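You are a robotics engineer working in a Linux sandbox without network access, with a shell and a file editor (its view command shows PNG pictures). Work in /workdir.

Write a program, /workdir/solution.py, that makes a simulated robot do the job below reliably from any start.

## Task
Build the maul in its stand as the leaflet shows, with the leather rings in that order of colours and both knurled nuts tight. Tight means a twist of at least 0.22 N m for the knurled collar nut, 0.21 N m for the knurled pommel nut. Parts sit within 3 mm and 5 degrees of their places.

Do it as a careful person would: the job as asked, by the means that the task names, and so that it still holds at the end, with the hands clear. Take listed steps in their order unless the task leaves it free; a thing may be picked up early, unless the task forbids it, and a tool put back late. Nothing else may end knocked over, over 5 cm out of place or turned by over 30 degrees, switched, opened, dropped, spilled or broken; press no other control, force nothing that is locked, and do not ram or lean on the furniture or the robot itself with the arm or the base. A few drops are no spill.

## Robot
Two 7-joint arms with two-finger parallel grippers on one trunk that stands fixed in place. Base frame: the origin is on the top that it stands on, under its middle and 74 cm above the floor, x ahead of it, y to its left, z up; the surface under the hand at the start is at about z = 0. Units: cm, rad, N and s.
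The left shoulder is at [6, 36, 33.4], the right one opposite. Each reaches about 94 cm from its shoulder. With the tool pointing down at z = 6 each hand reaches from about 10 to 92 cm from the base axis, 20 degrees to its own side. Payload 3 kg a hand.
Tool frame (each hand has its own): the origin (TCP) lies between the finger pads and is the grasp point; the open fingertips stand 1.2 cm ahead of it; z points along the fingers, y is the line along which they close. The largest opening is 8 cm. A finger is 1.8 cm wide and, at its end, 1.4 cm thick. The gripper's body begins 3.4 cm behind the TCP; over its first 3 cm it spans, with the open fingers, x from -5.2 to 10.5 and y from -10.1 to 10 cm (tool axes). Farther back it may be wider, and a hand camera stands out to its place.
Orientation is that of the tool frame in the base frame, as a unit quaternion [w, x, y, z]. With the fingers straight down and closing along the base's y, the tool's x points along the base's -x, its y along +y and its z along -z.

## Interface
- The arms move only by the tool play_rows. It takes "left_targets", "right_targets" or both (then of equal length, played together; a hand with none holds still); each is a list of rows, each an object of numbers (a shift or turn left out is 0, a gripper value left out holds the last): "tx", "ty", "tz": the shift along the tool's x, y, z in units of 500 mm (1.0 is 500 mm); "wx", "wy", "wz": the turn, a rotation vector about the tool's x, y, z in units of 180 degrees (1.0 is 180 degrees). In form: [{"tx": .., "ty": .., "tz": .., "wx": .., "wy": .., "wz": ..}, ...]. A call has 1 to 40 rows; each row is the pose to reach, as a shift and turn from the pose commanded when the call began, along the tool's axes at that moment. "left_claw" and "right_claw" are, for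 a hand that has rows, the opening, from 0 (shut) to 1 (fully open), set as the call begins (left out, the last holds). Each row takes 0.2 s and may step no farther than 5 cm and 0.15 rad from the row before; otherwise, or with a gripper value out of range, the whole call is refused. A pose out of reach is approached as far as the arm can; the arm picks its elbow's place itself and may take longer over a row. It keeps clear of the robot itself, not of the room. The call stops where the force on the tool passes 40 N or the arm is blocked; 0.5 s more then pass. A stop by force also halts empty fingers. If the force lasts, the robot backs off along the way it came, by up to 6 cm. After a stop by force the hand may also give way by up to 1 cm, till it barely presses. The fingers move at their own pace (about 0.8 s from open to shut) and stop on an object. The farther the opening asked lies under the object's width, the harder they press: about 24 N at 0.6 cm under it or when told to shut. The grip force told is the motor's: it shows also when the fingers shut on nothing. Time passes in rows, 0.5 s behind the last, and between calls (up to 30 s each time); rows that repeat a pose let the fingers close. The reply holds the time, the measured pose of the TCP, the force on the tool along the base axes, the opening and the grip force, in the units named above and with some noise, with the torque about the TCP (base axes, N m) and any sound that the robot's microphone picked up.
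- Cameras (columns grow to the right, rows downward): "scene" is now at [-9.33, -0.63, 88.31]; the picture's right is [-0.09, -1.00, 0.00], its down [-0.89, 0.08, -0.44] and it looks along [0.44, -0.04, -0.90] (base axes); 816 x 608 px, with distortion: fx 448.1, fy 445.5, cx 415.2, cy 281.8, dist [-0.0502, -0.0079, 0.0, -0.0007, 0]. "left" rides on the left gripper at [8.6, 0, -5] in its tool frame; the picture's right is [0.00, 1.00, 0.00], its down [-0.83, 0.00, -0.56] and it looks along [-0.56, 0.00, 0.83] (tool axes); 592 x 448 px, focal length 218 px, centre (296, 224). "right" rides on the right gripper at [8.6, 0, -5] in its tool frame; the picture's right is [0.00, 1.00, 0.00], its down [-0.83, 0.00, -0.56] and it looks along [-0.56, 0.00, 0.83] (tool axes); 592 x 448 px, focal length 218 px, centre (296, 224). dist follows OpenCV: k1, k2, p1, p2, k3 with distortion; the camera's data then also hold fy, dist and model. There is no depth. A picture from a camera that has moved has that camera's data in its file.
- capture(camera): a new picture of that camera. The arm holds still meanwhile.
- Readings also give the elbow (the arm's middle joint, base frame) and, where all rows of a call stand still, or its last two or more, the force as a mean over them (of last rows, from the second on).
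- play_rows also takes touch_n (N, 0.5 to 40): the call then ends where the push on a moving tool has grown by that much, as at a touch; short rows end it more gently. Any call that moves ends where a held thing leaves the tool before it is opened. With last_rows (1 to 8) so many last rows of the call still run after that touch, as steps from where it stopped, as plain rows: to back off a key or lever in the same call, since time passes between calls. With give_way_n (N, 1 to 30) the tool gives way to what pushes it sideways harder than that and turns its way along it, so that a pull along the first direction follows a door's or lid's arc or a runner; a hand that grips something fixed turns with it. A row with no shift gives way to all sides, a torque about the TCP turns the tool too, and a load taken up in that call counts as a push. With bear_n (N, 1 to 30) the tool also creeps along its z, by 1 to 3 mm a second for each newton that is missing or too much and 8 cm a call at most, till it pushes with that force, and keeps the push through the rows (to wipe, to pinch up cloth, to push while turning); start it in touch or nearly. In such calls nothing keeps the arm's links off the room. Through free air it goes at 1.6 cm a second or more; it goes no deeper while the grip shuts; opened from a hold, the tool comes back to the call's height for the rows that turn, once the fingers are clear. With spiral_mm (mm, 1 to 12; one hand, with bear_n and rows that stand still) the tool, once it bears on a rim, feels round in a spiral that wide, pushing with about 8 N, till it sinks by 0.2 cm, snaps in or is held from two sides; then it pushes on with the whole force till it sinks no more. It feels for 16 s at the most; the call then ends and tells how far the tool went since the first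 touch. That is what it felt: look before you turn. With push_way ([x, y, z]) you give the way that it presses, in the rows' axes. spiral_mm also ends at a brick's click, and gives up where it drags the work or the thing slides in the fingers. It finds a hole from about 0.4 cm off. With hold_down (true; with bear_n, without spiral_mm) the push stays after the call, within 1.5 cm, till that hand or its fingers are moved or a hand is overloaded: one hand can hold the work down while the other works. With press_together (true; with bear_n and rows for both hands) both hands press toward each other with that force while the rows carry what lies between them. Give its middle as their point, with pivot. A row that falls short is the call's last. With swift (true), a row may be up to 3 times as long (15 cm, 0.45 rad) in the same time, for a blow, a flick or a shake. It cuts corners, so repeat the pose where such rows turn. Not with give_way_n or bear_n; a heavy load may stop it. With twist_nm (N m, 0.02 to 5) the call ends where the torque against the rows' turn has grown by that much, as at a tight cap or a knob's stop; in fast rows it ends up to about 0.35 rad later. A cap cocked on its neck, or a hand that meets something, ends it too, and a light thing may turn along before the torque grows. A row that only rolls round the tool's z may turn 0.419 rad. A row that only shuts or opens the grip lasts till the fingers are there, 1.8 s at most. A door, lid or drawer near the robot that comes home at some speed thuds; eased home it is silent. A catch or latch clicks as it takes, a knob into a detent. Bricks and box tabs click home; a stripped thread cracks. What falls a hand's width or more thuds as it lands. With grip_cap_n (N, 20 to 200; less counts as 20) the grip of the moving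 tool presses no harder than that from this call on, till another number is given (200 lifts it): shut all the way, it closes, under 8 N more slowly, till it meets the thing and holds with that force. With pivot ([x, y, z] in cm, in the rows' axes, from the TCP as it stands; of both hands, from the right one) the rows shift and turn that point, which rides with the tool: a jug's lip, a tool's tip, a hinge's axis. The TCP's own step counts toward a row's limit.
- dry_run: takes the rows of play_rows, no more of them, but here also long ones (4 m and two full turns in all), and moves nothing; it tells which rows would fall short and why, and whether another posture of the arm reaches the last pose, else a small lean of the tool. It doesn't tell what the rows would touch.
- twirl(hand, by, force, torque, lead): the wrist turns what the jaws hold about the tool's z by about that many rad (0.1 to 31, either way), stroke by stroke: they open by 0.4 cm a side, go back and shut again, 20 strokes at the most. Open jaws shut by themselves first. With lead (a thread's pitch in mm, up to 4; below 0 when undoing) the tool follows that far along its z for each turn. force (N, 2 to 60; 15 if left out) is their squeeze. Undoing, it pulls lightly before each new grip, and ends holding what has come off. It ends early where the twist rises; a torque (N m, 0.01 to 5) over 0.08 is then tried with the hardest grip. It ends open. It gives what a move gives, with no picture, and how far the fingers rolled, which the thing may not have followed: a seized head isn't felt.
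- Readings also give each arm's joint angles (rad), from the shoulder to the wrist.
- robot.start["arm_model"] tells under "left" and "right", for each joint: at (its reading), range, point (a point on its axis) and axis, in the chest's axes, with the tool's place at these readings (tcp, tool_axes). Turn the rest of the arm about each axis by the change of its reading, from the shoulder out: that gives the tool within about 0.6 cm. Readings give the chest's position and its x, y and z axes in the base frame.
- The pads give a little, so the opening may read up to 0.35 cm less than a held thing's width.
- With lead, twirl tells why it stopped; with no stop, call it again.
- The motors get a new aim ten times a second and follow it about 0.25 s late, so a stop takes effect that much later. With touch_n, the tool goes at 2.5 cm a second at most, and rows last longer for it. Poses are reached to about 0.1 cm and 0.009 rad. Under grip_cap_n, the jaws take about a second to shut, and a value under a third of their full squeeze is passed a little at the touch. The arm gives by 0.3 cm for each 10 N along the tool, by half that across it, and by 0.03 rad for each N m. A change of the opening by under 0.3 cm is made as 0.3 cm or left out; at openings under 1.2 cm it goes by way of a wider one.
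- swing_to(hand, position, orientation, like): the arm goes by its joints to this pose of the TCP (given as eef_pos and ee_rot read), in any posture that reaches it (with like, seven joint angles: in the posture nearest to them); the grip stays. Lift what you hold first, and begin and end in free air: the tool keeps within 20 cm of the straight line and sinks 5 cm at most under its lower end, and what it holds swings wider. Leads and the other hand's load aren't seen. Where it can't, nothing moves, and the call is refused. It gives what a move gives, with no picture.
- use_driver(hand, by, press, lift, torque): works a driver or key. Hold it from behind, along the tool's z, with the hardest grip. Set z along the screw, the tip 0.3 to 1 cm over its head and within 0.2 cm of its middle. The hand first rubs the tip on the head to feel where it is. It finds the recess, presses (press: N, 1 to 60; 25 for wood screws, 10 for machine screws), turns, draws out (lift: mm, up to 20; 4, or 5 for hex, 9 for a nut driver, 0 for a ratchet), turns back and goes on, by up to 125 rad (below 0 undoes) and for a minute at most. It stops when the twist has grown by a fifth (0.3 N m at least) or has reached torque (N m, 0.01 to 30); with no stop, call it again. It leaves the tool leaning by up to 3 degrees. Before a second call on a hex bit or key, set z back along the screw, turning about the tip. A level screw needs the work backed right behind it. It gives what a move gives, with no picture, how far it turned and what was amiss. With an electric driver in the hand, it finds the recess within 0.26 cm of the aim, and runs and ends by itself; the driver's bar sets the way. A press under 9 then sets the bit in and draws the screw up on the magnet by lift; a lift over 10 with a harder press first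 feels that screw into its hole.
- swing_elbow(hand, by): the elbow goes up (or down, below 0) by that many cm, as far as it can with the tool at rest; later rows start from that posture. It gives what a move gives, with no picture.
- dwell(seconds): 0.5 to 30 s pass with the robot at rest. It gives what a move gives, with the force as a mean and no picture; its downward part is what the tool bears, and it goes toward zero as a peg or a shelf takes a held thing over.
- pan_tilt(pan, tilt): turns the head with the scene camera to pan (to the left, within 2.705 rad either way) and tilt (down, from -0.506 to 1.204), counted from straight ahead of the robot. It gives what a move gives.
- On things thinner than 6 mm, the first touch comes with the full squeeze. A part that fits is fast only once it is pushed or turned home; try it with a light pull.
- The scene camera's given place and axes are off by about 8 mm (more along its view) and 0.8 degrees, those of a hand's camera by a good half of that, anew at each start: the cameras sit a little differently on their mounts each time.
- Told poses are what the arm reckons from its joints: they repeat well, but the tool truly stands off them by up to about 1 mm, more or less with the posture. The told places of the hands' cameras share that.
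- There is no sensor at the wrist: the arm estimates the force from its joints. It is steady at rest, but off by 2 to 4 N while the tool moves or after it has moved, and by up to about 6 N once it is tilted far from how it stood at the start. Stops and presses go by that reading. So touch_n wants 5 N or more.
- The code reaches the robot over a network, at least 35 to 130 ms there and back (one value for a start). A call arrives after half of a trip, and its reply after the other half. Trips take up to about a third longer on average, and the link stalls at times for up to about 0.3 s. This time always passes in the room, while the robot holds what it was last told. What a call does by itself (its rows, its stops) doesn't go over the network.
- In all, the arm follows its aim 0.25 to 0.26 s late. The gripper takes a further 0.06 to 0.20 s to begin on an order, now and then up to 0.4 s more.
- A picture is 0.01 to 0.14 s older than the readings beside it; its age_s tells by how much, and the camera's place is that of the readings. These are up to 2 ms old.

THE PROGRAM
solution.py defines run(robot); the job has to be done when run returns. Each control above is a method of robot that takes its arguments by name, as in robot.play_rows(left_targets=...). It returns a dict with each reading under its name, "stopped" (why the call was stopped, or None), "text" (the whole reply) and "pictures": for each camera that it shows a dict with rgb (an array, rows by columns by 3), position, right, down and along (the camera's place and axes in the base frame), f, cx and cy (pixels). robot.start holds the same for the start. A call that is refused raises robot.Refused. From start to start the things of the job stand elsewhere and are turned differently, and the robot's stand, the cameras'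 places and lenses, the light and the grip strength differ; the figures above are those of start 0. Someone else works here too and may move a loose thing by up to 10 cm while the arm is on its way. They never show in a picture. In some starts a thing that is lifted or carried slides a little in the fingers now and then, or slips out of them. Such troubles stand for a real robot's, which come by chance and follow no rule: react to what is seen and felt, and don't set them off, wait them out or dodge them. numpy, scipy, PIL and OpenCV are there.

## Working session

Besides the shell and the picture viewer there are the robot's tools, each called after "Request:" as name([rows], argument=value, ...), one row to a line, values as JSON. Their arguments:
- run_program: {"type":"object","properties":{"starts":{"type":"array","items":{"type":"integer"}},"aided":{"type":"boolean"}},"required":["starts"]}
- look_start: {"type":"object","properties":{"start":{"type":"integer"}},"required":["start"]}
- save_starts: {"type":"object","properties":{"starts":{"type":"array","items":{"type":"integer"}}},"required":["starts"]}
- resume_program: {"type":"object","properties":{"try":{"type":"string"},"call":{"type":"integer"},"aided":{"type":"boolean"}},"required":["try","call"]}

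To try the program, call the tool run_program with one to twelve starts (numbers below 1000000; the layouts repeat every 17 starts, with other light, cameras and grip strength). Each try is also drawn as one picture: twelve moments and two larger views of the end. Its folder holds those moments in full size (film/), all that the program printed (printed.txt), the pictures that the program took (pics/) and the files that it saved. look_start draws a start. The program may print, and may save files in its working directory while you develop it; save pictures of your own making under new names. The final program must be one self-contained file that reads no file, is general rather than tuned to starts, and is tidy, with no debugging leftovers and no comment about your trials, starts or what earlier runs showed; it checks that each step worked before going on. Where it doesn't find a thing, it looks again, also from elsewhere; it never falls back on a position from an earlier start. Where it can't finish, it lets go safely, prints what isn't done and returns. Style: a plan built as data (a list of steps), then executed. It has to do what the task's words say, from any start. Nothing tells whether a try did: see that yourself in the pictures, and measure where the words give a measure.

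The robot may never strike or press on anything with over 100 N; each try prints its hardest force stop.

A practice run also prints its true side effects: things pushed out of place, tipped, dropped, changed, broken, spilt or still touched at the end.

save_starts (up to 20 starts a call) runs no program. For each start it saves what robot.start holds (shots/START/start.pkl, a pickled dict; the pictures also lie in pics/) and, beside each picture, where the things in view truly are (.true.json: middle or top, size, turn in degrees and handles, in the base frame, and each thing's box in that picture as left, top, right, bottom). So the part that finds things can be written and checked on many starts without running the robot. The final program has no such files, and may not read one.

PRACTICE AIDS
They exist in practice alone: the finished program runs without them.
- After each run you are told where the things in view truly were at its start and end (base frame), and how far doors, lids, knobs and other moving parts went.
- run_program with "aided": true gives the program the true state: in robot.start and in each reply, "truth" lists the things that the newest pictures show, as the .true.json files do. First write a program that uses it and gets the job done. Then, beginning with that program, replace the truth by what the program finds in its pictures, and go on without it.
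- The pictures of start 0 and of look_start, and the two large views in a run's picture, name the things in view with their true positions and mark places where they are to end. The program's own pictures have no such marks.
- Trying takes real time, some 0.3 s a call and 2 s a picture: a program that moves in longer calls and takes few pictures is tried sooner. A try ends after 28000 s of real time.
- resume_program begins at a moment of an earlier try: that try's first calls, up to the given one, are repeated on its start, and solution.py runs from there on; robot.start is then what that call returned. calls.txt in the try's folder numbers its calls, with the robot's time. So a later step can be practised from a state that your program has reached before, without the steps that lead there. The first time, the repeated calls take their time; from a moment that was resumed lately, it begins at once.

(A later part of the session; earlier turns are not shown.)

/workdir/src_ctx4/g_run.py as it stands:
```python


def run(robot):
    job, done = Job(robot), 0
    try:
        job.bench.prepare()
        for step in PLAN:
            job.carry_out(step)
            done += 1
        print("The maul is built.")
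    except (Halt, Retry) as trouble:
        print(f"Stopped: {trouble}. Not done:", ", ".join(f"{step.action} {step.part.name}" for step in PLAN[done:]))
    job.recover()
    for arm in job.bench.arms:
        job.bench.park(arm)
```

```bash
cd /workdir; cat src/b_kin.py src/c_arm.py
```

```text
# ---------------------------------------------------------------- kinematics


class Chain:
    """Kinematics of one arm; every method takes one set of joint angles or a batch of them."""

    def __init__(self, model, chest, chest_axes):
        self.ref = np.array(model["at"])
        self.low, self.high = np.array(model["range"]).T
        self.points = np.array(model["point"]) @ chest_axes + chest
        self.axes = unit(np.array(model["axis"]) @ chest_axes)
        self.tcp = np.array(model["tcp"]) @ chest_axes + chest
        self.tool_ref = (np.array(model["tool_axes"]) @ chest_axes).T
        self.shoulder = self.points[0]
        self.skew = np.cross(np.eye(3), self.axes[:, None])

    def links(self, q):
        """Turn and shift of each link from the reference posture, the fixed base first."""
        angle = (np.asarray(q) - self.ref)[..., None, None]
        own = np.eye(3) + np.sin(angle) * self.skew + (1 - np.cos(angle)) * (self.skew @ self.skew)
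        moved = self.points[..., None] - own @ self.points[..., None]
        turns = np.zeros(angle.shape[:-3] + (8, 3, 3)) + np.eye(3)
        shifts = np.zeros(angle.shape[:-3] + (8, 3, 1))
        for j in range(7):
            turns[..., j + 1, :, :] = turns[..., j, :, :] @ own[..., j, :, :]
            shifts[..., j + 1, :, :] = shifts[..., j, :, :] + turns[..., j, :, :] @ moved[..., j, :, :]
        return turns, shifts[..., 0]

    def tool(self, q):
        turns, shifts = self.links(q)
        return turns[..., 7, :, :] @ self.tcp + shifts[..., 7, :], turns[..., 7, :, :] @ self.tool_ref

    def solve(self, q, pos, axes, rounds):
        """Smallest joint change that brings the tool to a pose; also the miss in cm and the agility."""
        for step in range(rounds + 1):
            turns, shifts = self.links(q)
            tcp = turns[:, 7] @ self.tcp + shifts[:, 7]
            twist = rotvec(axes @ (turns[:, 7] @ self.tool_ref).transpose(0, 2, 1))
            error = np.concatenate([(pos - tcp) / 40, twist], 1)
            spin = (turns[:, :7] @ self.axes[..., None])[..., 0]
            lever = tcp[:, None] - (turns[:, :7] @ self.points[..., None])[..., 0] - shifts[:, :7]
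            jacobian = np.concatenate([np.cross(spin, lever) / 40, spin], 2)
            square = jacobian.transpose(0, 2, 1) @ jacobian
            if step == rounds:
                return q, 40 * np.linalg.norm(error, axis=1), np.sqrt(np.abs(np.linalg.det(square)))
            change = (jacobian @ np.linalg.solve(square + 1e-3 * np.eye(6), error[..., None]))[..., 0]
            q = q + change / np.maximum(1, np.abs(change).max(1, keepdims=True) / 0.4)
            middle = (self.low[6] + self.high[6]) / 2
            if rounds > 10:
                q[:, 6] = middle + wrap(q[:, 6] - middle)
                q[:, :6] = np.clip(q[:, :6], self.low[:6] + 0.15, self.high[:6] - 0.15)

    def slack(self, q):
        """How far the joint nearest to an end stop is from it."""
        return np.minimum(q - self.low, self.high - q).min(-1)

    def seeds(self, pos, count, rng):
        """Elbow-up postures that face each of the given places, from plain to wide-swung."""
        reach = np.repeat(pos - self.shoulder, count, 0)
        spread = np.tile(np.linspace(0, 1, count) ** 0.5, len(pos))[:, None]
        q = rng.uniform(-1, 1, (len(reach), 7)) * spread * [1.4, 0.9, 1.4, 0.6, 1.6, 0.7, 0.0]
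        q += [0.0, 0.1, 0.0, 2.2, 0.0, 1.0, -0.8]
        q[:, 0] += np.arctan2(reach[:, 1], reach[:, 0]) * self.axes[0, 2]
        return q

    def body(self):
        """Balls that wrap the arm in its reference posture, as rows of link, centre and radius."""
        shoulder, _, upper_end, elbow, wrist, _, _ = self.points
        upper = unit(upper_end - shoulder)
        fore = self.axes[4] * np.sign(self.axes[4] @ (wrist - elbow))
        side, hinge, tool = self.axes[1], self.axes[3], self.tool_ref[:, 2]
        bend = self.axes[5] * np.sign(self.axes[0, 2])
        roll = self.tcp + ((wrist - self.tcp) @ tool) * tool
        balls = [(0, at(shoulder, z) + [x, y, 0], r) for x, y, z, r in
                 [(0, 0, 9, 7), (0, 0, 1, 8), (-8, 4, 2, 7), (-8, -4, 2, 7), (-6, 0, 8, 7)]]
        balls += [(1, at(shoulder, z), 6.2) for z in (16, 22)]
        for s in (-1, 1):
            balls += [(1, shoulder + s * 7.5 * side, 6.3), (1, shoulder + s * 3.5 * side - 7 * UP, 6.2),
                      (2, shoulder + s * 3.5 * side + 7 * upper, 6.2), (3, elbow + s * 5.5 * hinge, 6.0),
                      (3, (elbow + shoulder + 25 * upper) / 2 + s * 3 * hinge, 6.0),
                      (4, (elbow + wrist - 30 * fore) / 2 + s * 3 * hinge, 6.0)]
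        balls += [(2, shoulder + d * upper, 6.2) for d in (13, 19, 25)]
        balls += [(5, wrist - d * fore + s * bend, r) for d, s, r in
                  [(29, 0, 6.2), (23, 0, 6.2), (18, 3.5, 5.5), (12, 7.5, 4.5), (6, 8.5, 4.5), (0, 7.5, 5.8)]]
        balls += [(6, wrist + 0.5 * bend, 5.6), (6, (wrist + roll) / 2, 5.2)]
        balls += [(6, roll + d * tool, 5.0) for d in (-5, -1, 3, 7)]
        hand = [(0, y, z, 3.1) for y in (-7.8, -4, 0, 4, 7.8) for z in (-6, -9)]
        hand += [(-3.3, 0, -7, 2.9), (9.2, 0, -5.8, 2.0), (6.2, 0, -7.7, 1.6), (3.8, 0, -8.8, 1.6), (0, 6, -13, 3.4), (0, -6, -13, 3.4)]
        return balls + self.on_tool(hand)

    def on_tool(self, balls):
        return [(7, self.tcp + self.tool_ref @ ball[:3], ball[3]) for ball in balls]

    def place(self, balls, q):
        """Centres of the balls in each posture, and their radii."""
        link, centres, radii = map(np.array, zip(*balls))
        turns, shifts = self.links(q)
        return np.einsum("...sij,sj->...si", turns[..., link, :, :], centres) + shifts[..., link, :], radii


def ball_gaps(centres, radii, others, other_radii):
    """Smallest gap between two sets of balls, for each posture."""
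    square = ((centres ** 2).sum(-1)[..., None] + (others ** 2).sum(-1)[..., None, :]
              - 2 * centres @ np.swapaxes(others, -1, -2))
    return (np.sqrt(np.maximum(square, 0)) - radii[:, None] - other_radii).min((-1, -2))


def solid(origin, yaw, faces):
    """A convex body from faces given as (outward normal, a point on the face) in its own axes."""
    turn = rot([0, 0, yaw])
    normals = unit(np.array([face[0] for face in faces], float)) @ turn.T
    points = np.array([face[1] for face in faces], float) @ turn.T + at(origin, 0)
    return normals, (normals * points).sum(1)


class Room:
    """What the arms keep clear of: upright posts (x, y, radius, top) and convex solids."""

    def __init__(self):
        self.posts = {}
        self.solids = {}

    def gaps(self, centres, radii, ignore=()):
        least = np.full(centres.shape[:-1], 50.0)
        for name, (x, y, radius, top) in self.posts.items():
            if name not in ignore:
                out, over = np.hypot(centres[..., 0] - x, centres[..., 1] - y) - radius, centres[..., 2] - top
                outside = np.hypot(np.maximum(out, 0), np.maximum(over, 0))
                least = np.minimum(least, outside + np.minimum(np.maximum(out, over), 0))
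        for name, (normals, offsets) in self.solids.items():
            if name not in ignore:
                least = np.minimum(least, (centres @ normals.T - offsets).max(-1))
        return (least - radii).min(-1)

# ---------------------------------------------------------------- moving an arm


class Retry(Exception):
    """A step went wrong in a way that a fresh attempt may cure."""


class Arm:
    """One arm: its readings, the pose last commanded, and motions that are checked before they run."""

    SELF_MARGIN = 2.5
    MIN_SLACK = 0.1

    def __init__(self, robot, readings, name, room):
        self.robot, self.readings, self.name, self.room = robot, readings, name, room
        self.chain = Chain(readings["arm_model"][name], np.array(readings["chest position"]),
                           np.array(readings["chest axes"]))
        self.balls = self.chain.body()
        self.rng = np.random.default_rng(0)
        self.aim = self.pos, self.axes
        self.other = None
        self.parking = None  # the posture in which it keeps out of the other arm's way
        self.load = []       # balls that wrap what it holds, in tool axes
        self.views = []      # its camera's views of the stand
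        self.mount = np.zeros(6)
        self.axis = None     # where this arm reckons the middle of the stand to be

    @property
    def pos(self):
        return np.array(self.readings[self.name + "_eef_pos"], float)

    @property
    def axes(self):
        return Rotation.from_quat(np.roll(self.readings[self.name + "_ee_rot"], -1)).as_matrix()

    @property
    def joints(self):
        return np.array(self.readings[self.name + "_joint angles"], float)

    @property
    def width(self):
        return self.readings[self.name + "_width"]

    @property
    def force(self):
        return np.array(self.readings[self.name + "_force"], float)

    @property
    def moment(self):
        return np.array(self.readings[self.name + "_moment"], float)

    @property
    def is_parked(self):
        return self.parking is not None and np.abs(self.joints - self.parking).max() < 0.3

    def send(self, control, **arguments):
        try:
            reply = getattr(self.robot, control)(**arguments)
        except self.robot.Refused as refusal:
            raise Retry(f"{control} was refused: {refusal}") from None
        self.readings.update(reply)
        return reply

    def look(self):
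        return View(self.send("capture", camera=self.name)["pictures"][self.name], self.mount)

    # Rows

    def rows(self, poses):
        pos, axes = self.aim
        keys = ("tx", "ty", "tz", "wx", "wy", "wz")
        return [dict(zip(keys, map(float, [*((p - pos) @ axes / 50), *(rotvec(axes.T @ a) / np.pi)])))
                for p, a in poses]

    def follow(self, poses, opening=None, **options):
        """Play the poses as rows; true if the last one was reached with no stop."""
        if opening is not None:
            options[self.name + "_claw"] = float(np.clip(opening / 8, 0, 1))
        for first in range(0, len(poses), 40):
            batch = poses[first:first + 40]
            reply = self.send("play_rows", **{self.name + "_targets": self.rows(batch)}, **options)
            pos, axes = batch[-1]
            turned = np.linalg.norm(rotvec(axes.T @ self.axes)) < 0.02
            short = "out of reach" in reply["text"] or np.linalg.norm(pos - self.pos) > 0.8
            if reply["stopped"] or short or "bear_n" in options:
                self.aim = self.pos, axes if turned else self.axes
                return False
            self.aim = pos, axes
        return True

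    def line(self, pos, axes=None, pace=4.0, **options):
        """Move straight to a pose, easing in and out, by at most pace cm a row."""
        start, start_axes = self.aim
        turn = rotvec(start_axes.T @ (start_axes if axes is None else axes))
        count = int(np.ceil(np.pi / 2 * max(np.linalg.norm(pos - start) / pace, np.linalg.norm(turn) / 0.13, 0.1)))
        shares = (1 - np.cos(np.pi * np.arange(1, count + 1) / count)) / 2
        return self.follow([(start + s * (pos - start), start_axes @ rot(s * turn)) for s in [*shares, 1.0]],
                           **options)

    def reach(self, pos, axes=None, **options):
        if not self.line(pos, axes, **options):
            raise Retry(f"the {self.name} hand was held up on its way")

    def touch_down(self, z, force=6.0, pace=0.4):
        """Sink to a height; true if nothing was met."""
        return self.line(at(self.aim[0], z), pace=pace, touch_n=force)

    def grip(self, opening, **options):
        self.follow([self.aim] * 2, opening, **options)

    # Clearance and planning

    def clearance(self, q, opening=None, ignore=(), other=None):
        """Room left around the arm and its load in each posture, in cm, given the other arm's posture."""
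        half = (self.width if opening is None else opening) / 2
        fingers = [(x, s * (half + y), z, r) for s in (-1, 1)
                   for x, y, z, r in [(0.4, 0.7, 0.5, 0.8), (-0.4, 0.7, 0.5, 0.8), (0, 1, -0.9, 1.2), (0, 1.7, -2.4, 1.4)]]
        balls = self.balls + self.chain.on_tool(fingers + self.load)
        link = np.array([ball[0] for ball in balls])
        centres, radii = self.chain.place(balls, q)
        others, other_radii = self.other.chain.place(self.other.balls, self.other.joints if other is None else other)
        moving, far, near = link >= 2, link >= 6, link <= 1
        bulky = moving & (np.arange(len(balls)) < len(self.balls))
        return np.min([self.room.gaps(centres[:, moving], radii[moving], ignore),
                       (centres[:, bulky, 2] - radii[bulky]).min(1) + 1.0,
                       ball_gaps(centres[:, moving], radii[moving], others, other_radii) - self.SELF_MARGIN,
                       ball_gaps(centres[:, far], radii[far], centres[:, near], radii[near]) - self.SELF_MARGIN], 0)

    def trace(self, q, pos, axes, opening, ignore):
        """Follow tool paths from postures as the controller would: end postures and the worst margins."""
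        room, slack, agility = np.full((3, len(q)), np.inf)
        for step in range(pos.shape[1]):
            q, miss, nimble = self.chain.solve(q, pos[:, step], axes[:, step], 3)
            room = np.minimum(room, np.where(miss < 0.1, self.clearance(q, opening, ignore, self.other.parking), -50))
            slack, agility = np.minimum(slack, self.chain.slack(q)), np.minimum(agility, nimble)
        return q, room, slack, agility

    def rank(self, paths, opening=None, ignore=(), bias=0.0, seeds=6):
        """Ways to run the given tool paths, best first, as (merit, path number, first posture)."""
        pos = np.array([[p for p, _ in path] for path in paths])
        axes = np.array([[a for _, a in path] for path in paths])
        number = np.repeat(np.arange(len(paths)), seeds)
        q = self.chain.seeds(pos[:, -1], seeds, self.rng)
        q, miss, _ = self.chain.solve(q, pos[number, -1], axes[number, -1], 30)
        q, number = q[miss < 0.05], number[miss < 0.05]
        if not len(q):
            return []
        q, room, slack, agility = self.trace(q, pos[number, ::-1], axes[number, ::-1], opening, ignore)
        merit = (np.minimum(room, 1.5) + 0.4 * np.minimum(room, 4.0) + 4 * np.minimum(slack, 0.35)
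                 + 2 * np.minimum(agility, 0.6) - 0.5 * np.abs(q[:, 4]) - 0.5 * np.abs(wrap(q[:, 2]))
                 - 0.1 * np.abs(q - self.joints).max(1) + (np.zeros(len(paths)) + bias)[number])
        good = np.flatnonzero((room > 0) & (slack > self.MIN_SLACK) & (agility > 0.08))
        return [(merit[i], number[i], q[i]) for i in good[np.argsort(-merit[good])]]

    def can_follow(self, path, opening=None, ignore=()):
        """Whether the tool path can be run from the present posture."""
        _, room, slack, _ = self.trace(self.joints[None], np.array([[p for p, _ in path]]),
                                       np.array([[a for _, a in path]]), opening, ignore)
        if room[0] < -0.3 or slack[0] < 0.03:
            return False
        return "every row is in reach" in self.send("dry_run", **{self.name + "_targets": self.rows(path)})["text"]

    def route(self, goal):
        """Postures leading to the goal, found among random ones with the hand held high."""
        ends = np.array([self.joints, goal])
        wanted = min(2.5, self.clearance(ends).min() - 0.3)

        def free(a, b):
            q = np.linspace(a, b, int(np.abs(a - b).max() / 0.04) + 2)
            return self.clearance(q).min() > wanted and self.chain.tool(q)[1][:, 2, 2].max() < steepest

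        steepest = max(-0.85, self.chain.tool(ends)[1][:, 2, 2].max() + 0.1)
        if free(*ends):
            return [goal]
        q = ends[0] + self.rng.uniform(-0.15, 1.15, (300, 1)) * (ends[1] - ends[0])
        pos, axes = self.chain.tool(q + self.rng.normal(0, 0.2, q.shape))
        pos[:, 2] = self.rng.uniform(26, 48, len(q))
        upright = np.array([tool_axes(bearing(-a[:, 0])) for a in axes])
        q, miss, _ = self.chain.solve(q, pos, upright, 15)
        nodes = np.concatenate([ends, q[(miss < 0.1) & (self.clearance(q) > wanted)]])
        lengths = np.linalg.norm(nodes[:, None] - nodes, axis=2) + 0.5
        known = set()
        for _ in range(400):
            before = dijkstra(lengths, indices=1, return_predecessors=True)[1]
            if before[0] < 0:
                break
            way = [0]
            while way[-1] != 1:
                way.append(before[way[-1]])
            for a, b in zip(way, way[1:]):
                if (a, b) not in known and not free(nodes[a], nodes[b]):
                    lengths[a, b] = lengths[b, a] = np.inf
                    break
                known.add((a, b))
            else:
                return list(nodes[way[1:]])
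        return []

    def swing(self, goal, pose=None):
        """Travel by the joints to a posture, in legs short enough to keep to the route; true if there is a way."""
        stops = [self.joints]
        for posture in self.route(goal):
            for legs in range(1, 8):
                way = self.chain.tool(np.linspace(stops[-1], posture, 2 * legs + 1))[0]
                bulge = way[1::2] - (way[:-1:2] + way[2::2]) / 2
                if np.linalg.norm(bulge, axis=1).max() < 9 and bulge[:, 2].min() > -3:
                    break
            stops += list(np.linspace(stops[-1], posture, legs + 1)[1:])
        for posture in stops[1:]:
            pos, axes = pose if pose is not None and posture is stops[-1] else self.chain.tool(posture)
            orientation = np.roll(Rotation.from_matrix(axes).as_quat(), 1)
            try:
                reply = self.send("swing_to", hand=self.name, position=pos.tolist(),
                                  orientation=orientation.tolist(), like=posture.tolist())
            except Retry:
                return False
            if reply["stopped"] or np.linalg.norm(self.pos - pos) > 1.0:
                self.aim = self.pos, self.axes
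                raise Retry(f"the {self.name} arm was stopped on its way")
            self.aim = pos, axes
        return len(stops) > 1
```

```bash
cd /workdir; cat src/e_job.py
```

```text
# ---------------------------------------------------------------- the bench

YAWS = np.radians(np.arange(0, 360, 15))
MAUL = ("rod", "handle", "head")


def box(origin, low, high):
    return solid(origin, 0, [(sign * axis, corner) for sign, corner in ((-1, low), (1, high)) for axis in np.eye(3)])


def board(edge, yaw, right, left):
    """A leaflet that leans back from its lower edge, with all that lies behind it."""
    return solid(edge, yaw, [((-0.866, 0, 0.5), (-0.8, 0, 0)), (UP, 27.3 * UP),
                             ((0, -1, 0), (0, right, 0)), ((0, 1, 0), (0, left, 0))])


def grasp_paths(part, foot, tilts, standoff):
    """Straight approaches to an upright part from all around, for each tilt of the hand."""
    paths = []
    for tilt in tilts:
        grasp = at(foot, max(part.grip, 1.2 * np.cos(tilt) + 0.9 * abs(np.sin(tilt)) + 0.13))
        for axes in (tool_axes(yaw, tilt) for yaw in YAWS):
            paths.append([(grasp - back * axes[:, 2], axes) for back in (standoff, 7.5, 4.5, 2, 0)])
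    return paths


class Bench:
    """What is known of the stand, the loose parts and the room, and the ways of finding out."""

    def __init__(self, robot):
        self.room = Room()
        readings = dict(robot.start)
        self.arms = left, right = [Arm(robot, readings, name, self.room) for name in ("left", "right")]
        left.other, right.other = right, left
        self.builders = []  # the arms that can work over the stand
        self.scene_mount = np.zeros(6)
        self.stand = self.leaflet = None
        self.stack_top = 0.0
        self.loose = []
        self.mistaken = []  # places where a closer look showed no part
        self.wanted = [step.part for step in PLAN if step.adds_part]
        self.room.posts["mast foot"] = (0, 0, 5.4, 5.2)
        self.room.solids["mast bracket"] = box((0, 0), (-10, -2.8, 0), (7.4, 2.8, 11))
        self.room.solids["mast"] = solid((0, 0), 0, [((1, 0, 0.2), (2, 0, 11)), ((-1, 0, -0.2), (-2.5, 0, 11)),
                                                     ((0, 1, 0), (0, 2.3, 0)), ((0, -1, 0), (0, -2.3, 0))])

    # Choosing and moving an arm

    def park(self, arm):
        """Turn an arm as far away from the bench as the walls allow."""
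        if arm.is_parked:
            return
        places = [(turn * np.sign(arm.chain.shoulder[1]), reach) for turn in np.linspace(0, 2, 9) for reach in (42, 58)]
        poses = [(at(arm.chain.shoulder + reach * heading(turn), 42), tool_axes(turn)) for turn, reach in places]
        bias = np.abs(places) @ [2, 0.05]
        for _, number, posture in arm.rank([[pose] for pose in poses], bias=bias, seeds=1)[:4]:
            if arm.swing(posture, poses[number]):
                break
        arm.parking = arm.joints

    def take_up(self, options, opening=None, ignore=()):
        """Bring a hand to the start of the best tool path that it can really follow.

        Options are (arm, paths, bias); the answer is the arm and the path's number, or None."""
        ranked = [(merit - 0.3 * arm.is_parked, arm, paths[number], number, posture) for arm, paths, bias in options
                  for merit, number, posture in arm.rank(paths, opening, ignore, bias)]
        tried = []
        for _, arm, path, number, posture in sorted(ranked, key=lambda option: -option[0]):
            if len(tried) < 5 and all(np.abs(posture - other).max() > 0.4 for other in tried):
                tried.append(posture)
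                self.park(arm.other)
                if arm.swing(posture, path[0]) and (len(path) == 1 or arm.can_follow(path, opening, ignore)):
                    return arm, number
        return None

    def look_down_on(self, spot, arms, yaws=YAWS[::2]):
        """A hand camera's view of a spot on the bench, or None if no hand gets there."""
        paths = [[(at(spot - back * heading(yaw), 29.5), tool_axes(yaw))] for yaw in yaws for back in (7, 1, 15, -4)]
        chosen = self.take_up([(arm, paths, np.tile([1, 0.5, 0, -0.5], len(yaws))) for arm in arms])
        return chosen and chosen[0].look()

    # Getting to know the room

    def scene_view(self, spot):
        """The head camera's view toward a spot, with both arms out of the way."""
        for arm in self.arms:
            self.park(arm)
        arm.send("pan_tilt", pan=bearing(spot - [-10, 0, 0]), tilt=1.1)
        return View(arm.send("capture", camera="scene")["pictures"]["scene"], self.scene_mount)

    def set_walls(self, ahead, right):
        self.room.solids["wall ahead"] = solid((ahead, 0), 0, [((-1, 0, 0), (0, 0, 0))])
        self.room.solids["wall on the right"] = solid((0, right), 0, [((0, 1, 0), (0, 0, 0))])

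    def prepare(self):
        """Find the stand, calibrate all cameras on it, and map the bench."""
        for arm in self.arms:
            arm.reach(at(arm.pos, max(arm.pos[2], 36)), opening=8)
        extent = np.concatenate([arm.chain.place(arm.balls, arm.joints)[0] for arm in self.arms])
        self.set_walls(max(58, extent[:, 0].max() + 6), min(-68, extent[:, 1].min() - 6))
        self.room.solids["unseen parts"] = box((0, 0), (-10, -200, 0), (200, 200, 22))
        self.room.solids["leaflet"] = box((0, 0), (46, -200, 0), (200, 200, 27.3))
        for side in (10, 40, -20):
            spot = np.array([32.0, side, 0])
            seen = find_stand(self.scene_view(spot), spot, (25, 60))
            if self.calibrate_from_afar(self.arms[0], spot if seen is None else seen):
                break
        else:
            raise Retry("the stand was not found")
        self.stand = self.arms[0].axis
        self.set_walls(self.stand[0] + 36.5, self.stand[1] - 109)
        self.room.solids["stand"] = box(self.stand, (-3.4, -5.8, 0), (3.4, 5.8, SOCKET_TOP))
        self.room.solids["next leaflet"] = board(self.stand + [14.5, 0, 0], 0, -200, -52)
        self.arms[1].parking = None
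        self.calibrate_from_afar(self.arms[1], self.stand)
        scene = self.scene_view(self.stand)
        mount, _, quality = calibrate([scene], self.scene_mount, self.stand, 8.0, known=True)
        self.scene_mount = mount if quality > 0.75 else self.scene_mount
        scene.correct(self.scene_mount)
        self.leaflet = next(filter(None, (find_leaflet(view, self.stand) for view in [scene, *self.arms[0].views])), None)
        if self.leaflet is None:
            raise Retry("the leaflet was not found")
        self.room.solids["leaflet"] = board(self.leaflet.edge, self.leaflet.yaw, -22, 22)
        self.survey(self.wanted, scene)
        del self.room.solids["unseen parts"]
        self.builders = [arm for arm in self.hands[::-1] if self.calibrate_from_close(arm)]
        if not self.builders:
            raise Retry("no hand gets a close view of the stand")

    @property
    def hands(self):
        """The arms whose cameras are calibrated."""
        return [arm for arm in self.arms if arm.axis is not None]

    def calibrate_from_afar(self, arm, guess):
        """View the stand from all sides; its place and the camera's mount both follow from the views."""
        facing, arm.views = bearing(guess - arm.chain.shoulder), []
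        for turn, aside in ((0, 0), (1.5, 9), (3.0, -9), (-1.5, 9), (-0.5, -9)):
            yaws = facing + turn + np.array([-0.5, -0.25, 0, 0.25, 0.5])
            view = self.look_down_on(guess + aside * heading(facing + turn + np.pi / 2), [arm], yaws)
            if view and not arm.views:
                guess = find_stand(view, guess, 22)
                if guess is None:
                    return False
            if view and view.shows(placed(stand_outline(), guess)[0]).all():
                arm.views.append(view)
        return len(arm.views) > 1 and self.accept_calibration(arm, guess, 2.5, 0.9)

    def calibrate_from_close(self, arm):
        """Add views from as near as the work will be done; true if the arm can work over the stand."""
        yaws, count = YAWS, len(arm.views)
        for _ in range(2):
            paths = [[(at(arm.axis + 2 * heading(yaw), z), tool_axes(yaw)) for z in (28, 21, 14, 8)] for yaw in yaws]
            chosen = self.take_up([(arm, paths, 0)])
            if chosen:
                arm.reach(*paths[chosen[1]][-1])
                arm.views.append(arm.look())
                arm.reach(*paths[chosen[1]][0])
                yaws = yaws[chosen[1]] + np.pi + np.linspace(-1, 1, 9)
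        return len(arm.views) > count and self.accept_calibration(arm, arm.axis, 0.6, 0.75)

    @staticmethod
    def accept_calibration(arm, guess, leeway, least):
        mount, axis, quality = calibrate(arm.views, arm.mount, guess, leeway)
        if quality > least:
            arm.mount, arm.axis = mount, axis
        return quality > least

    # Keeping track of the parts

    def note_maul(self, top):
        """Keep the arms clear of the maul, whose stack has grown to a height; 0 for an empty stand."""
        self.stack_top = top
        for name, radius, height in zip(MAUL, (0.7, 1.95, 2.7), (ROD_TIP * (top > 0), top, min(top, 9))):
            self.room.posts[name] = (*self.stand[:2], radius, height)

    def note(self, things):
        self.loose = things
        self.room.posts = {name: post for name, post in self.room.posts.items() if isinstance(name, str)}
        for thing in things:
            self.room.posts[thing] = (*thing.foot[:2], thing.part.radius + 0.15, thing.part.height)

    def forget(self, thing):
        self.note([other for other in self.loose if other is not thing])

    def is_behind_maul(self, eye, thing):
        ray = np.linspace(thing.foot + thing.part.height * UP, eye, 200)
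        return ((np.hypot(*(ray - self.stand).T[:2]) < 1.2) & (ray[:, 2] < self.stack_top + 0.5)).any()

    def scan(self, view, centre, half):
        """Note the parts that a view shows around a place, and give them."""
        close = np.linalg.norm(view.eye - centre) < 30
        seen = find_parts(view, dict.fromkeys(self.wanted), centre, half, self.leaflet, 0.48 if close else 0.55)
        seen = [thing for thing in seen
                if (np.abs(thing.foot - self.stand)[:2] > [4.3, 6.7]).any() and not self.is_behind_maul(view.eye, thing)
                and (close or all(gap(thing.foot, place) > 1.5 for place in self.mistaken))]
        self.note(seen + [old for old in self.loose if all(gap(old.foot, new.foot) > 3 for new in seen)])
        return seen

    def missing(self, parts):
        return any(parts.count(part) > sum(thing.part is part for thing in self.loose) for part in parts)

    def survey(self, parts, scene=None):
        """Look for parts all over the bench: from the head, and where that fails from the hands."""
        self.scan(scene or self.scene_view(self.stand), self.stand + [-1, -3, 0], (38, 46))
        for spot in self.stand + [(x, y, 0) for x in (-20, 0, 18) for y in (28, 0, -28)]:
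            if not self.missing(parts):
                return
            view = self.look_down_on(spot, self.hands)
            if view:
                self.scan(view, spot, 20)

    def locate(self, part):
        if self.missing([part]):
            self.survey([part])
        if self.missing([part]):
            self.mistaken.clear()
            raise Retry(f"no {part.name} is to be seen")
        return max((thing for thing in self.loose if thing.part is part), key=lambda thing: thing.score)

    def is_handy(self, thing):
        """Whether a hand that builds could take a part from straight above."""
        paths = grasp_paths(thing.part, thing.foot, [0], 8)
        return any(arm.rank(paths, thing.part.opening, [thing]) for arm in self.builders)

    def will_be_hemmed_in(self, thing):
        """Whether the maul, by the time that a part is wanted, would keep the hands from it."""
        if gap(thing.foot, self.stand) > 12 or thing.part is CORE:
            return False
        self.note_maul(max(step.seat for step in PLAN if step.part is thing.part))
        handy = self.is_handy(thing)
        self.note_maul(0)
        return not handy

    def free_spots(self, part):
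        """Places beside the stand with room to put a part down and take it again, the best first."""
        spots = level_grid(self.stand - 5 * heading(0), (12, 28), 4.0).reshape(-1, 3)
        room = self.room.gaps(spots[:, None] + UP, np.zeros(1))
        away = np.linalg.norm(spots - self.stand, axis=1)
        reach = np.min([np.linalg.norm((spots - arm.chain.shoulder)[:, :2], axis=1) for arm in self.arms], 0)
        merit = np.minimum(room, 6) - 0.1 * np.abs(away - 15) + 0.2 * np.minimum(reach, 38)
        roomy = (spots[i] for i in np.argsort(-merit) if room[i] > part.radius + 2 and away[i] > 12)
        return list(islice((spot for spot in roomy if self.is_handy(Sighting(part, spot, 1.0))), 4))
```

```bash
cd /workdir; cat src/f_job.py src/g_run.py; cat devrun.py
```

```text
# ---------------------------------------------------------------- the job

SEARCH = np.array([(0, 0), (0, 0), (1, 0), (-1, 0), (0, 1), (0, -1)])


class Job:
    """Carries out the steps of the plan and recovers from what goes wrong."""

    def __init__(self, robot):
        self.bench = Bench(robot)
        self.arm = None      # the arm at work
        self.way_out = []    # poses that lead its hand back into free air
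        self.held = None     # the part in its fingers, with its foot and axes in the tool's axes
        self.offered = None  # the last step whose part got as far as the stand

    # Holding a part

    def hold(self, part, foot, axes):
        arm = self.arm
        self.held = part, (foot - arm.pos) @ arm.axes, arm.axes.T @ axes
        heights = np.arange(min(part.height / 2, 1.5), part.height, 1.5)
        arm.load = [(*(self.held[1] + z * self.held[2][:, 2]), max(part.radius, 2.0 * (z < 2))) for z in heights]

    def let_go(self):
        self.arm.grip(self.held[0].opening)
        self.held, self.arm.load = None, []

    def holds(self, part):
        """Whether the fingers stand as far apart as the part is wide."""
        width = 2 * part.profile[-1 if part is CORE else 0][0]
        return -0.35 < self.arm.width - width < 0.2

    def check_hold(self):
        if not self.holds(self.held[0]):
            raise Retry(f"the {self.held[0].name} has slipped out of the fingers")

    def inspect_hold(self, standing=False):
        """Look at the held part: the view, and the part's foot and axes as they now are."""
        arm, (part, foot, axes) = self.arm, self.held
        view = arm.look()
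        self.check_hold()
        foot, axes = find_held(view, part, arm.pos + arm.axes @ foot, arm.axes @ axes, arm.pos, arm.axes, standing)
        self.hold(part, foot, axes)
        return view, foot, axes

    def back_out(self):
        while self.way_out:
            self.arm.line(*self.way_out.pop())

    def pick(self, thing):
        """Take a loose part off the bench; true if it is held so that it can go onto the maul."""
        bench, part = self.bench, thing.part
        for tilts, standoff in (([0], 13.5), ([0, 0.26, -0.26], 8), ([0.47, -0.52, -0.78], 8)):
            paths, bias = grasp_paths(part, thing.foot, tilts, standoff), -3 * np.repeat(np.abs(tilts), len(YAWS))
            options = [(arm, paths, bias + 6 * (arm in bench.builders)) for arm in bench.hands]
            chosen = bench.take_up(options, part.opening, [thing])
            if chosen:
                break
        else:
            raise Retry(f"no hand can get at the {part.name}")
        self.arm = arm = chosen[0]
        path = paths[chosen[1]]
        for pose, half in ((path[0], 13), (path[2], 6)):
            arm.reach(*pose, opening=part.opening)
            seen = bench.scan(view := arm.look(), thing.foot, half)
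            same = [other for other in seen if other.part is part and gap(other.foot, thing.foot) < 1.2]
            if not same:
                bench.forget(thing)
                bench.mistaken.append(thing.foot)
                raise Retry(f"the {part.name} is not where it was seen")
            thing = same[0]
            sharpen(view, thing)
            self.way_out = [path[0]]
            path = [(pos + at(thing.foot - path[-1][0], 0), axes) for pos, axes in path]
            if not arm.can_follow(path[2:], part.opening, [thing]):
                raise Retry(f"the way to the {part.name} is not clear")
        arm.reach(*path[2])
        self.way_out = [path[0]]
        if not arm.line(*path[-1], pace=0.5, touch_n=7):
            raise Retry(f"the fingers met something on their way to the {part.name}")
        arm.grip(0)
        if not self.holds(part):
            arm.grip(part.opening)
            raise Retry(f"the fingers missed the {part.name}")
        bench.forget(thing)
        closing = arm.axes[:, 1]
        self.hold(part, thing.foot - closing * (closing @ (thing.foot - arm.pos)), rot(thing.yaw * UP))
        self.inspect_hold(standing=True)
        self.back_out()
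        self.check_hold()
        return arm.axes[2, 2] < -0.99 and arm in bench.builders

    def put_down(self):
        """Set the held part down on a free spot, from where it can be taken afresh."""
        arm, bench = self.arm, self.bench
        _, foot, axes = self.inspect_hold()
        part = self.held[0]
        upright = rot(np.cross(axes[:, 2], UP)) @ arm.axes
        offset = upright @ self.held[1]
        ends = [(spot - rot(yaw * UP) @ offset, rot(yaw * UP) @ upright)
                for spot in bench.free_spots(part) for yaw in YAWS[::2]]
        paths = [[(pos + z * UP, axes) for z in (12, 6, 0.2)] for pos, axes in ends]
        chosen = paths and bench.take_up([(arm, paths, -0.1 * (np.arange(len(paths)) // 12))], part.opening)
        if not chosen:
            raise Retry(f"there is no place to put the {part.name} down")
        above, _, (pos, _) = paths[chosen[1]]
        self.way_out = [above]
        arm.reach(pos + 2 * UP)
        arm.touch_down(pos[2] - 0.6)
        self.check_hold()
        thing = Sighting(part, at(arm.pos + arm.axes @ self.held[1], 0), 1.0)
        self.let_go()
        bench.note(bench.loose + [thing])
        self.back_out()
        return thing

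    def fetch(self, part):
        """Get a part into a hand that points straight down, by way of a handier spot if need be."""
        if not (self.pick(self.bench.locate(part)) or self.pick(self.put_down())):
            raise Retry(f"the {part.name} cannot be taken from straight above")

    def bring(self, step, heights, yaws):
        """Carry the held part over the stand, to the first of the given heights of its foot."""
        arm, part, self.offered = self.arm, step.part, step
        paths = [[(at(arm.axis, z + part.grip), tool_axes(yaw)) for z in heights] for yaw in yaws]
        facing_leaflet = np.maximum(np.cos(yaws), 0)
        chosen = self.bench.take_up([(arm, paths, -facing_leaflet)], part.opening, [*MAUL, "stand"])
        if not chosen:
            raise Retry(f"the {arm.name} hand cannot bring the {part.name} over the stand")
        self.way_out = [paths[chosen[1]][0]]

    def lower(self, target, lowest, force):
        """Bring the held part's foot to a target and sink it toward a height; the height that it reaches."""
        arm = self.arm
        arm.reach(target - arm.axes @ self.held[1])
        arm.touch_down(arm.aim[0][2] - target[2] + lowest, force)
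        self.check_hold()
        return (arm.pos + arm.axes @ self.held[1])[2]

    def release(self, step):
        self.let_go()
        self.bench.note_maul(step.top)
        self.way_out = [(at(self.arm.pos, 26.5), self.arm.aim[1])]
        self.back_out()
        if not sits_at(self.arm.look(), step.part, at(self.arm.axis, step.seat), self.bench.leaflet):
            raise Retry(f"the {step.part.name} is not seen in its place")

    def is_done(self, step):
        """Whether a part that was last held near the stand is in its place after all, as seen from two sides."""
        self.bench.note_maul(step.top)
        for side in (np.pi / 2, -np.pi / 2):
            paths = [[(at(self.bench.stand, 27.5), tool_axes(side + turn))] for turn in np.linspace(-1.2, 1.2, 9)]
            arm, _ = self.bench.take_up([(arm, paths, 0) for arm in self.bench.builders]) or (None, None)
            if arm and sits_at(arm.look(), step.part, at(arm.axis, step.seat), self.bench.leaflet):
                return True
        self.offered = None
        return False

    def close_in_on_nut(self, step, paths_for):
        """Bring an open hand to the start of a way to work a nut; the way's number, or None."""
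        chosen = self.bench.take_up([(arm, paths_for(arm), 0) for arm in self.bench.builders], step.part.opening, MAUL)
        if chosen:
            self.arm = chosen[0]
            self.arm.grip(step.part.opening)
            return chosen[1]
        return None

    def measure_gap(self, step):
        """How high a nut stands over its seat, as seen from the nearest pose on the way out."""
        self.arm.reach(*self.way_out[-1])
        height = find_gap(self.arm.look(), step.part, at(self.arm.axis, step.seat))
        if height is None:
            raise Retry(f"the {step.part.name} is not seen on the rod")
        return height

    def judge_nut(self, step, firm):
        if self.measure_gap(step) > 0.25:
            raise Retry(f"the {step.part.name} has not come down to its seat")
        if not firm:
            print(f"The {step.part.name} is wrung with the hardest grip, but a twist of {step.twist} N m was not felt.")
        self.back_out()

    # The steps

    def look_around(self, step):
        self.bench.prepare()

    def make_room(self, step):
        """Move aside the parts that lie too close to the stand."""
        for _ in self.bench.wanted:
            thing = next(filter(self.bench.will_be_hemmed_in, self.bench.loose), None)
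            if thing is None:
                return
            self.pick(thing)
            self.put_down()

    def insert(self, step):
        """Stand the core's hexagonal foot in the socket."""
        def askew(axes):
            return wrap(bearing(axes[:, 0]) - np.pi / 2, np.pi / 3)

        self.fetch(step.part)
        self.bench.note_maul(0)
        self.bring(step, (11, 6, step.seat), np.arange(6) * np.pi / 3 - askew(tool_axes(0) @ self.held[2]))
        arm = self.arm
        view, foot, axes = self.inspect_hold()
        socket = find_axis(view, stand_outline(), arm.axis)
        for nudge in 0.09 * SEARCH:
            above = at(socket[:2] + nudge, SOCKET_TOP + 0.9)
            turn = rot(np.cross(axes[:, 2], UP) - askew(axes) * UP)
            arm.reach(above + turn @ (arm.aim[0] - foot), turn @ arm.aim[1])
            self.inspect_hold()
            if self.lower(above, step.seat - 0.3, 6) < step.seat + 0.35:
                return self.release(step)
            arm.reach(arm.aim[0] + 1.2 * UP)
            _, foot, axes = self.inspect_hold()
        raise Retry("the core's foot does not enter the socket")

    def thread(self, step):
        """Pass a part over the tip of the rod, as far down as the hand can follow, and let it go."""
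        part = step.part
        hover = ROD_TIP + 1.0 + (part.grip + 5) * part.radius / (8.6 - part.radius)
        lowest = max(step.seat - 0.2, ROD_TIP - 2.3 - part.grip)
        self.fetch(part)
        self.bring(step, (hover, ROD_TIP, lowest), YAWS)
        arm = self.arm
        for nudge in 0.15 * SEARCH:
            view, foot, axes = self.inspect_hold()
            if axes[2, 2] < np.cos(0.12) or gap(foot, arm.pos) > 0.6:
                raise Retry(f"the {part.name} has slid in the fingers")
            tip = find_axis(view, tip_outline(view.eye - arm.axis, ROD_TIP), arm.axis)
            if self.lower(at(tip[:2] + nudge, ROD_TIP + 0.6), lowest, 5) < max(ROD_TIP - 1, (ROD_TIP + step.seat) / 2):
                return self.release(step)
            arm.reach(*self.way_out[0])
        raise Retry(f"the {part.name} does not go over the rod")

    def tighten_from_the_side(self, step):
        """Run a nut with the rod through it down in long strokes, then wring it in short ones until it holds."""
        part, lead, short = step.part, step.pitch / (2 * np.pi), 0.35

        def pose(arm, yaw, turn=0.0, out=0.0, rise=0.0):
            return at(arm.axis - out * heading(yaw), step.seat + 1.7 + rise - turn * lead), tool_axes(yaw - turn, 0.96)

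        for span in (2.4, 1.6, 1.0):
            number = self.close_in_on_nut(step, lambda arm: [
                [pose(arm, yaw, 0, out, 3.5) for out in (9, 4.5, 0)]
                + [pose(arm, yaw, turn) for turn in np.linspace(0, span, 9)] for yaw in YAWS])
            if number is not None:
                break
        else:
            raise Retry(f"no hand can get at the {part.name} on the rod")
        arm, yaw = self.arm, YAWS[number]
        self.way_out = [arm.aim, pose(arm, yaw, rise=3.5)]

        def stroke(turn):
            """Grip, turn clockwise, open and come back; the twist that the nut held at the end of the turn."""
            arm.grip(0)
            gripped = self.holds(part)
            turns = np.linspace(0, turn, int(np.ceil(turn / 0.14)) + 1)
            if gripped:
                arm.follow([pose(arm, yaw, t) for t in [*turns[1:], turn]], twist_nm=0.9)
            loaded = arm.moment[2]
            arm.grip(part.opening)
            if not gripped:
                raise Retry(f"the fingers missed the {part.name}")
            twist = loaded - arm.moment[2]
            print("stroke", round(turn, 2), "twist", round(twist, 2))  # DEV
            reached = wrap(yaw - bearing(arm.axes[:, 1]) + np.pi / 2 - turn / 2) + turn / 2
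            arm.follow([pose(arm, yaw, t) for t in [*turns[turns < reached][::-1], 0.0]])
            return twist

        for _ in range(5):
            left = self.measure_gap(step) / lead
            arm.reach(*pose(arm, yaw), pace=1.5)
            strokes = int(np.ceil((left - 3) / span))
            if left < 5.5 or any(stroke((left - 3) / strokes) > step.twist + 0.1 for _ in range(strokes)):
                break
        wrung = (stroke(short) for _ in range(36))
        self.judge_nut(step, list(islice((twist for twist in wrung if twist > step.twist), 2)))

    def tighten_from_above(self, step):
        """Twirl a cap nut down its thread until the wrist has twice felt more than the twist asked for."""
        part, lead, firm = step.part, step.pitch / (2 * np.pi), 0
        number = self.close_in_on_nut(step, lambda arm: [
            [(at(arm.axis, step.seat + 5), tool_axes(yaw))]
            + [(at(arm.axis, step.seat + part.grip), tool_axes(yaw - turn)) for turn in np.linspace(0, 2.4, 5)]
            for yaw in YAWS])
        if number is None:
            raise Retry(f"no hand can get at the {part.name} on the rod")
        arm = self.arm
        self.way_out = [arm.aim]
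        for _ in range(9):
            height = max(self.measure_gap(step), 0)
            arm.reach(at(arm.axis, step.seat + height + part.grip), pace=1.5)
            try:
                reply = arm.send("twirl", hand=arm.name, by=min(height / lead + 3, 15), force=60,
                                 torque=step.twist + 0.06, lead=10 * step.pitch)
            finally:
                arm.aim = arm.pos, tool_axes(bearing(-arm.axes[:, 0]))
                self.way_out = [(at(arm.axis, step.seat + 5), arm.aim[1])]
            arm.grip(part.opening)
            firm += "twist" in (reply["stopped"] or "")
            if firm == 2:
                break
        self.judge_nut(step, firm)

    # Running the plan

    def recover(self):
        """Get back to free air with empty fingers."""
        self.back_out()
        if self.held and self.holds(self.held[0]):
            self.put_down()
        elif self.held:
            self.held, self.arm.load = None, []
            self.bench.survey([])

    def carry_out(self, step):
        """Try a step until it has worked; false if it keeps failing."""
        for _ in range(8):
            try:
                self.recover()
                if self.offered is not step or not self.is_done(step):
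                    getattr(self, step.action)(step)
            except Retry as trouble:
                print(f"{trouble}; trying again")
                continue
            if step.adds_part:
                self.bench.wanted.remove(step.part)
            return True
        return False

    def finish(self):
        """Put down whatever is still held and take both hands away."""
        for _ in range(3):
            try:
                self.recover()
                for arm in self.bench.arms:
                    self.bench.park(arm)
                return
            except Retry as trouble:
                print(f"{trouble}; trying again")


def run(robot):
    job = Job(robot)
    undone = list(dropwhile(job.carry_out, PLAN))
    job.finish()
    print("Not done: " + ", ".join(map(str, undone)) if undone else "The maul is built.")


# ---- dev hooks
import time as _t
np.set_printoptions(precision=2,suppress=True,linewidth=200)
_LOG=open('log.txt','w'); _print=print
def print(*a):
    _print(*a,file=_LOG,flush=True)
    if isinstance(a[0],str) and any(k in a[0] for k in ('trying again','Not done','built','!!','not felt')): _print(f'#{_SPY.n}',*a)
class Spy:
    def __init__(s,robot): s.r=robot; s.start=robot.start; s.Refused=robot.Refused; s.n=0; s.truth=[]; s.odd=None
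    def __getattr__(s,k):
        def f(**a):
            t=getattr(s.r,k)(**a); s.n+=1
            if k=='capture':
                s.truth=t.get('truth',[])
                odd=[(x['name'],x['centre'],x['tilt']) for x in s.truth if x.get('tilt',0)>15 and 'leaflet' not in x['name']]
                if odd and odd!=getattr(s,'odd',None): print(f'#{s.n} ODD',odd); s.odd=odd
            h=a.get('hand') or ('left' if 'left_targets' in a else 'right' if 'right_targets' in a else None)
            extra=[l[:170] for l in t['text'].split('\n') if not l.startswith(('left_','right_','clock','chest','head pan','left joints','right joints','taken')) and 'every row is in reach' not in l]
            if h and 'clock' in t and k!='dry_run' and extra:
                print(f"#{s.n} {t['clock']} {k[:5]} {h[0]}",t[h+'_eef_pos'],'F',t[h+'_force'],'w',t[h+'_width'],*extra)
            elif extra and k!='capture': print(f'#{s.n}',k,*extra)
            return t
        return f
def _true(part,near):
    T=[t for t in _SPY.truth if part.name in t['name'] and 'leaflet' not in t['name']]
    if not T: return ''
    t=min(T,key=lambda t:np.linalg.norm(np.array(t['centre'])-near)); return f"TRUE {t['centre']} yaw {t['yaw']} tilt {t['tilt']} z {t['foot_top_z']}"
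def _wrap(name,show):
    f=globals()[name]
    def g(*a,**k):
        r=f(*a,**k); print(f'#{_SPY.n}',name,*show(r,*a)); return r
    globals()[name]=g
_wrap('calibrate',lambda r,v,*a:(len(v),r[0][:3],(r[0][3:]*1000).round(1),r[1],round(r[2],2)))
_wrap('sharpen',lambda r,v,t:(t.part.name,t.foot,round(float(np.degrees(t.yaw)),1),round(float(t.score),2),_true(t.part,t.foot)))
_wrap('find_held',lambda r,v,p,f,A,tcp,tool,st:(p.name,'foot',r[0],'intool',(r[0]-tcp)@tool,'lean',np.degrees(r[1][:,2]@tool)[:2].round(1),'yaw',round(np.degrees(bearing(r[1][:,0])),1),_true(p,r[0])))
_wrap('sits_at',lambda r,v,p,f,lf:(p.name,f[2],r,_true(p,f)))
_wrap('find_axis',lambda r,v,o,ax:(r-ax,))
_wrap('find_gap',lambda r,v,p,f:(p.name,r if r is None else round(r,2),_true(p,f)))
import pickle,base64
_KEYS=('scene_mount','stand','leaflet','loose','mistaken','wanted')
_PN={p.name:p for p in [st.part for st in PLAN if st.part]}
def _dump(job,done):
    b=job.bench
    d=dict(done=done,scene_mount=b.scene_mount,stand=b.stand,leaflet=(b.leaflet.edge,b.leaflet.yaw),loose=[(t.part.name,t.foot,t.score,t.yaw) for t in b.loose],
      wanted=[p.name for p in b.wanted],posts={k:v for k,v in b.room.posts.items() if isinstance(k,str)},solids=b.room.solids,arms=[(a.mount,a.axis,a.parking) for a in b.arms],builders=[a.name for a in b.builders],top=b.stack_top,
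      model={k:b.arms[0].readings[k] for k in ('arm_model','chest position','chest axes')},readings={k:v for k,v in b.arms[0].readings.items() if k.startswith(('left_','right_'))})
    pickle.dump(d,open(f'state_{_SPY.n}.pkl','wb')); print(f'#{_SPY.n} STATE done',done)
_RESUME=None
_FAST=lambda s:False
_co=Job.carry_out; _done=[0]
def _carry_out(job,step):
    if _RESUME and not job.bench.builders: job.bench.prepare()
    ok=_co(job,step); _done[0]+=1
    if ok: _dump(job,_done[0])
    return ok
Job.carry_out=_carry_out
_run=run
def run(robot):
    global _SPY
    _SPY=Spy(robot); t=_t.process_time()
    if _RESUME:
        d=pickle.loads(base64.b64decode(_RESUME[1])); _SPY.n=_RESUME[0]; _SPY.start={**d['model'],**d['readings'],**robot.start}
        def prep(b):
            b.scene_mount,b.stand,b.leaflet,b.wanted=d['scene_mount'],d['stand'],Leaflet(*d['leaflet']),[_PN[n] for n in d['wanted']]
            b.room.posts,b.room.solids=d['posts'],d['solids']; b.note([Sighting(_PN[n],f,s,y) for n,f,s,y in d['loose']])
            b.stack_top=d.get('top',0); b.builders=[a for a in b.arms if a.name in d['builders']]
            for a,v in zip(b.arms,d['arms']): a.mount,a.axis,a.parking=v
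        Bench.prepare=prep; _done[0]=d['done']; PLAN[:]=PLAN[d['done']:_RESUME[2]]
    if _FAST(robot.start):
        PLAN[:]=[st if st.seat<10.5 else Step(st.action,st.part,st.seat+1.05) for st in PLAN if 'tighten' not in st.action and st.part not in (BUTT,POMMEL)]
    _run(_SPY)
    T=_SPY.capture(camera='scene').get('truth',[]); _print('cpu',round(_t.process_time()-t),'calls',_SPY.n)
```

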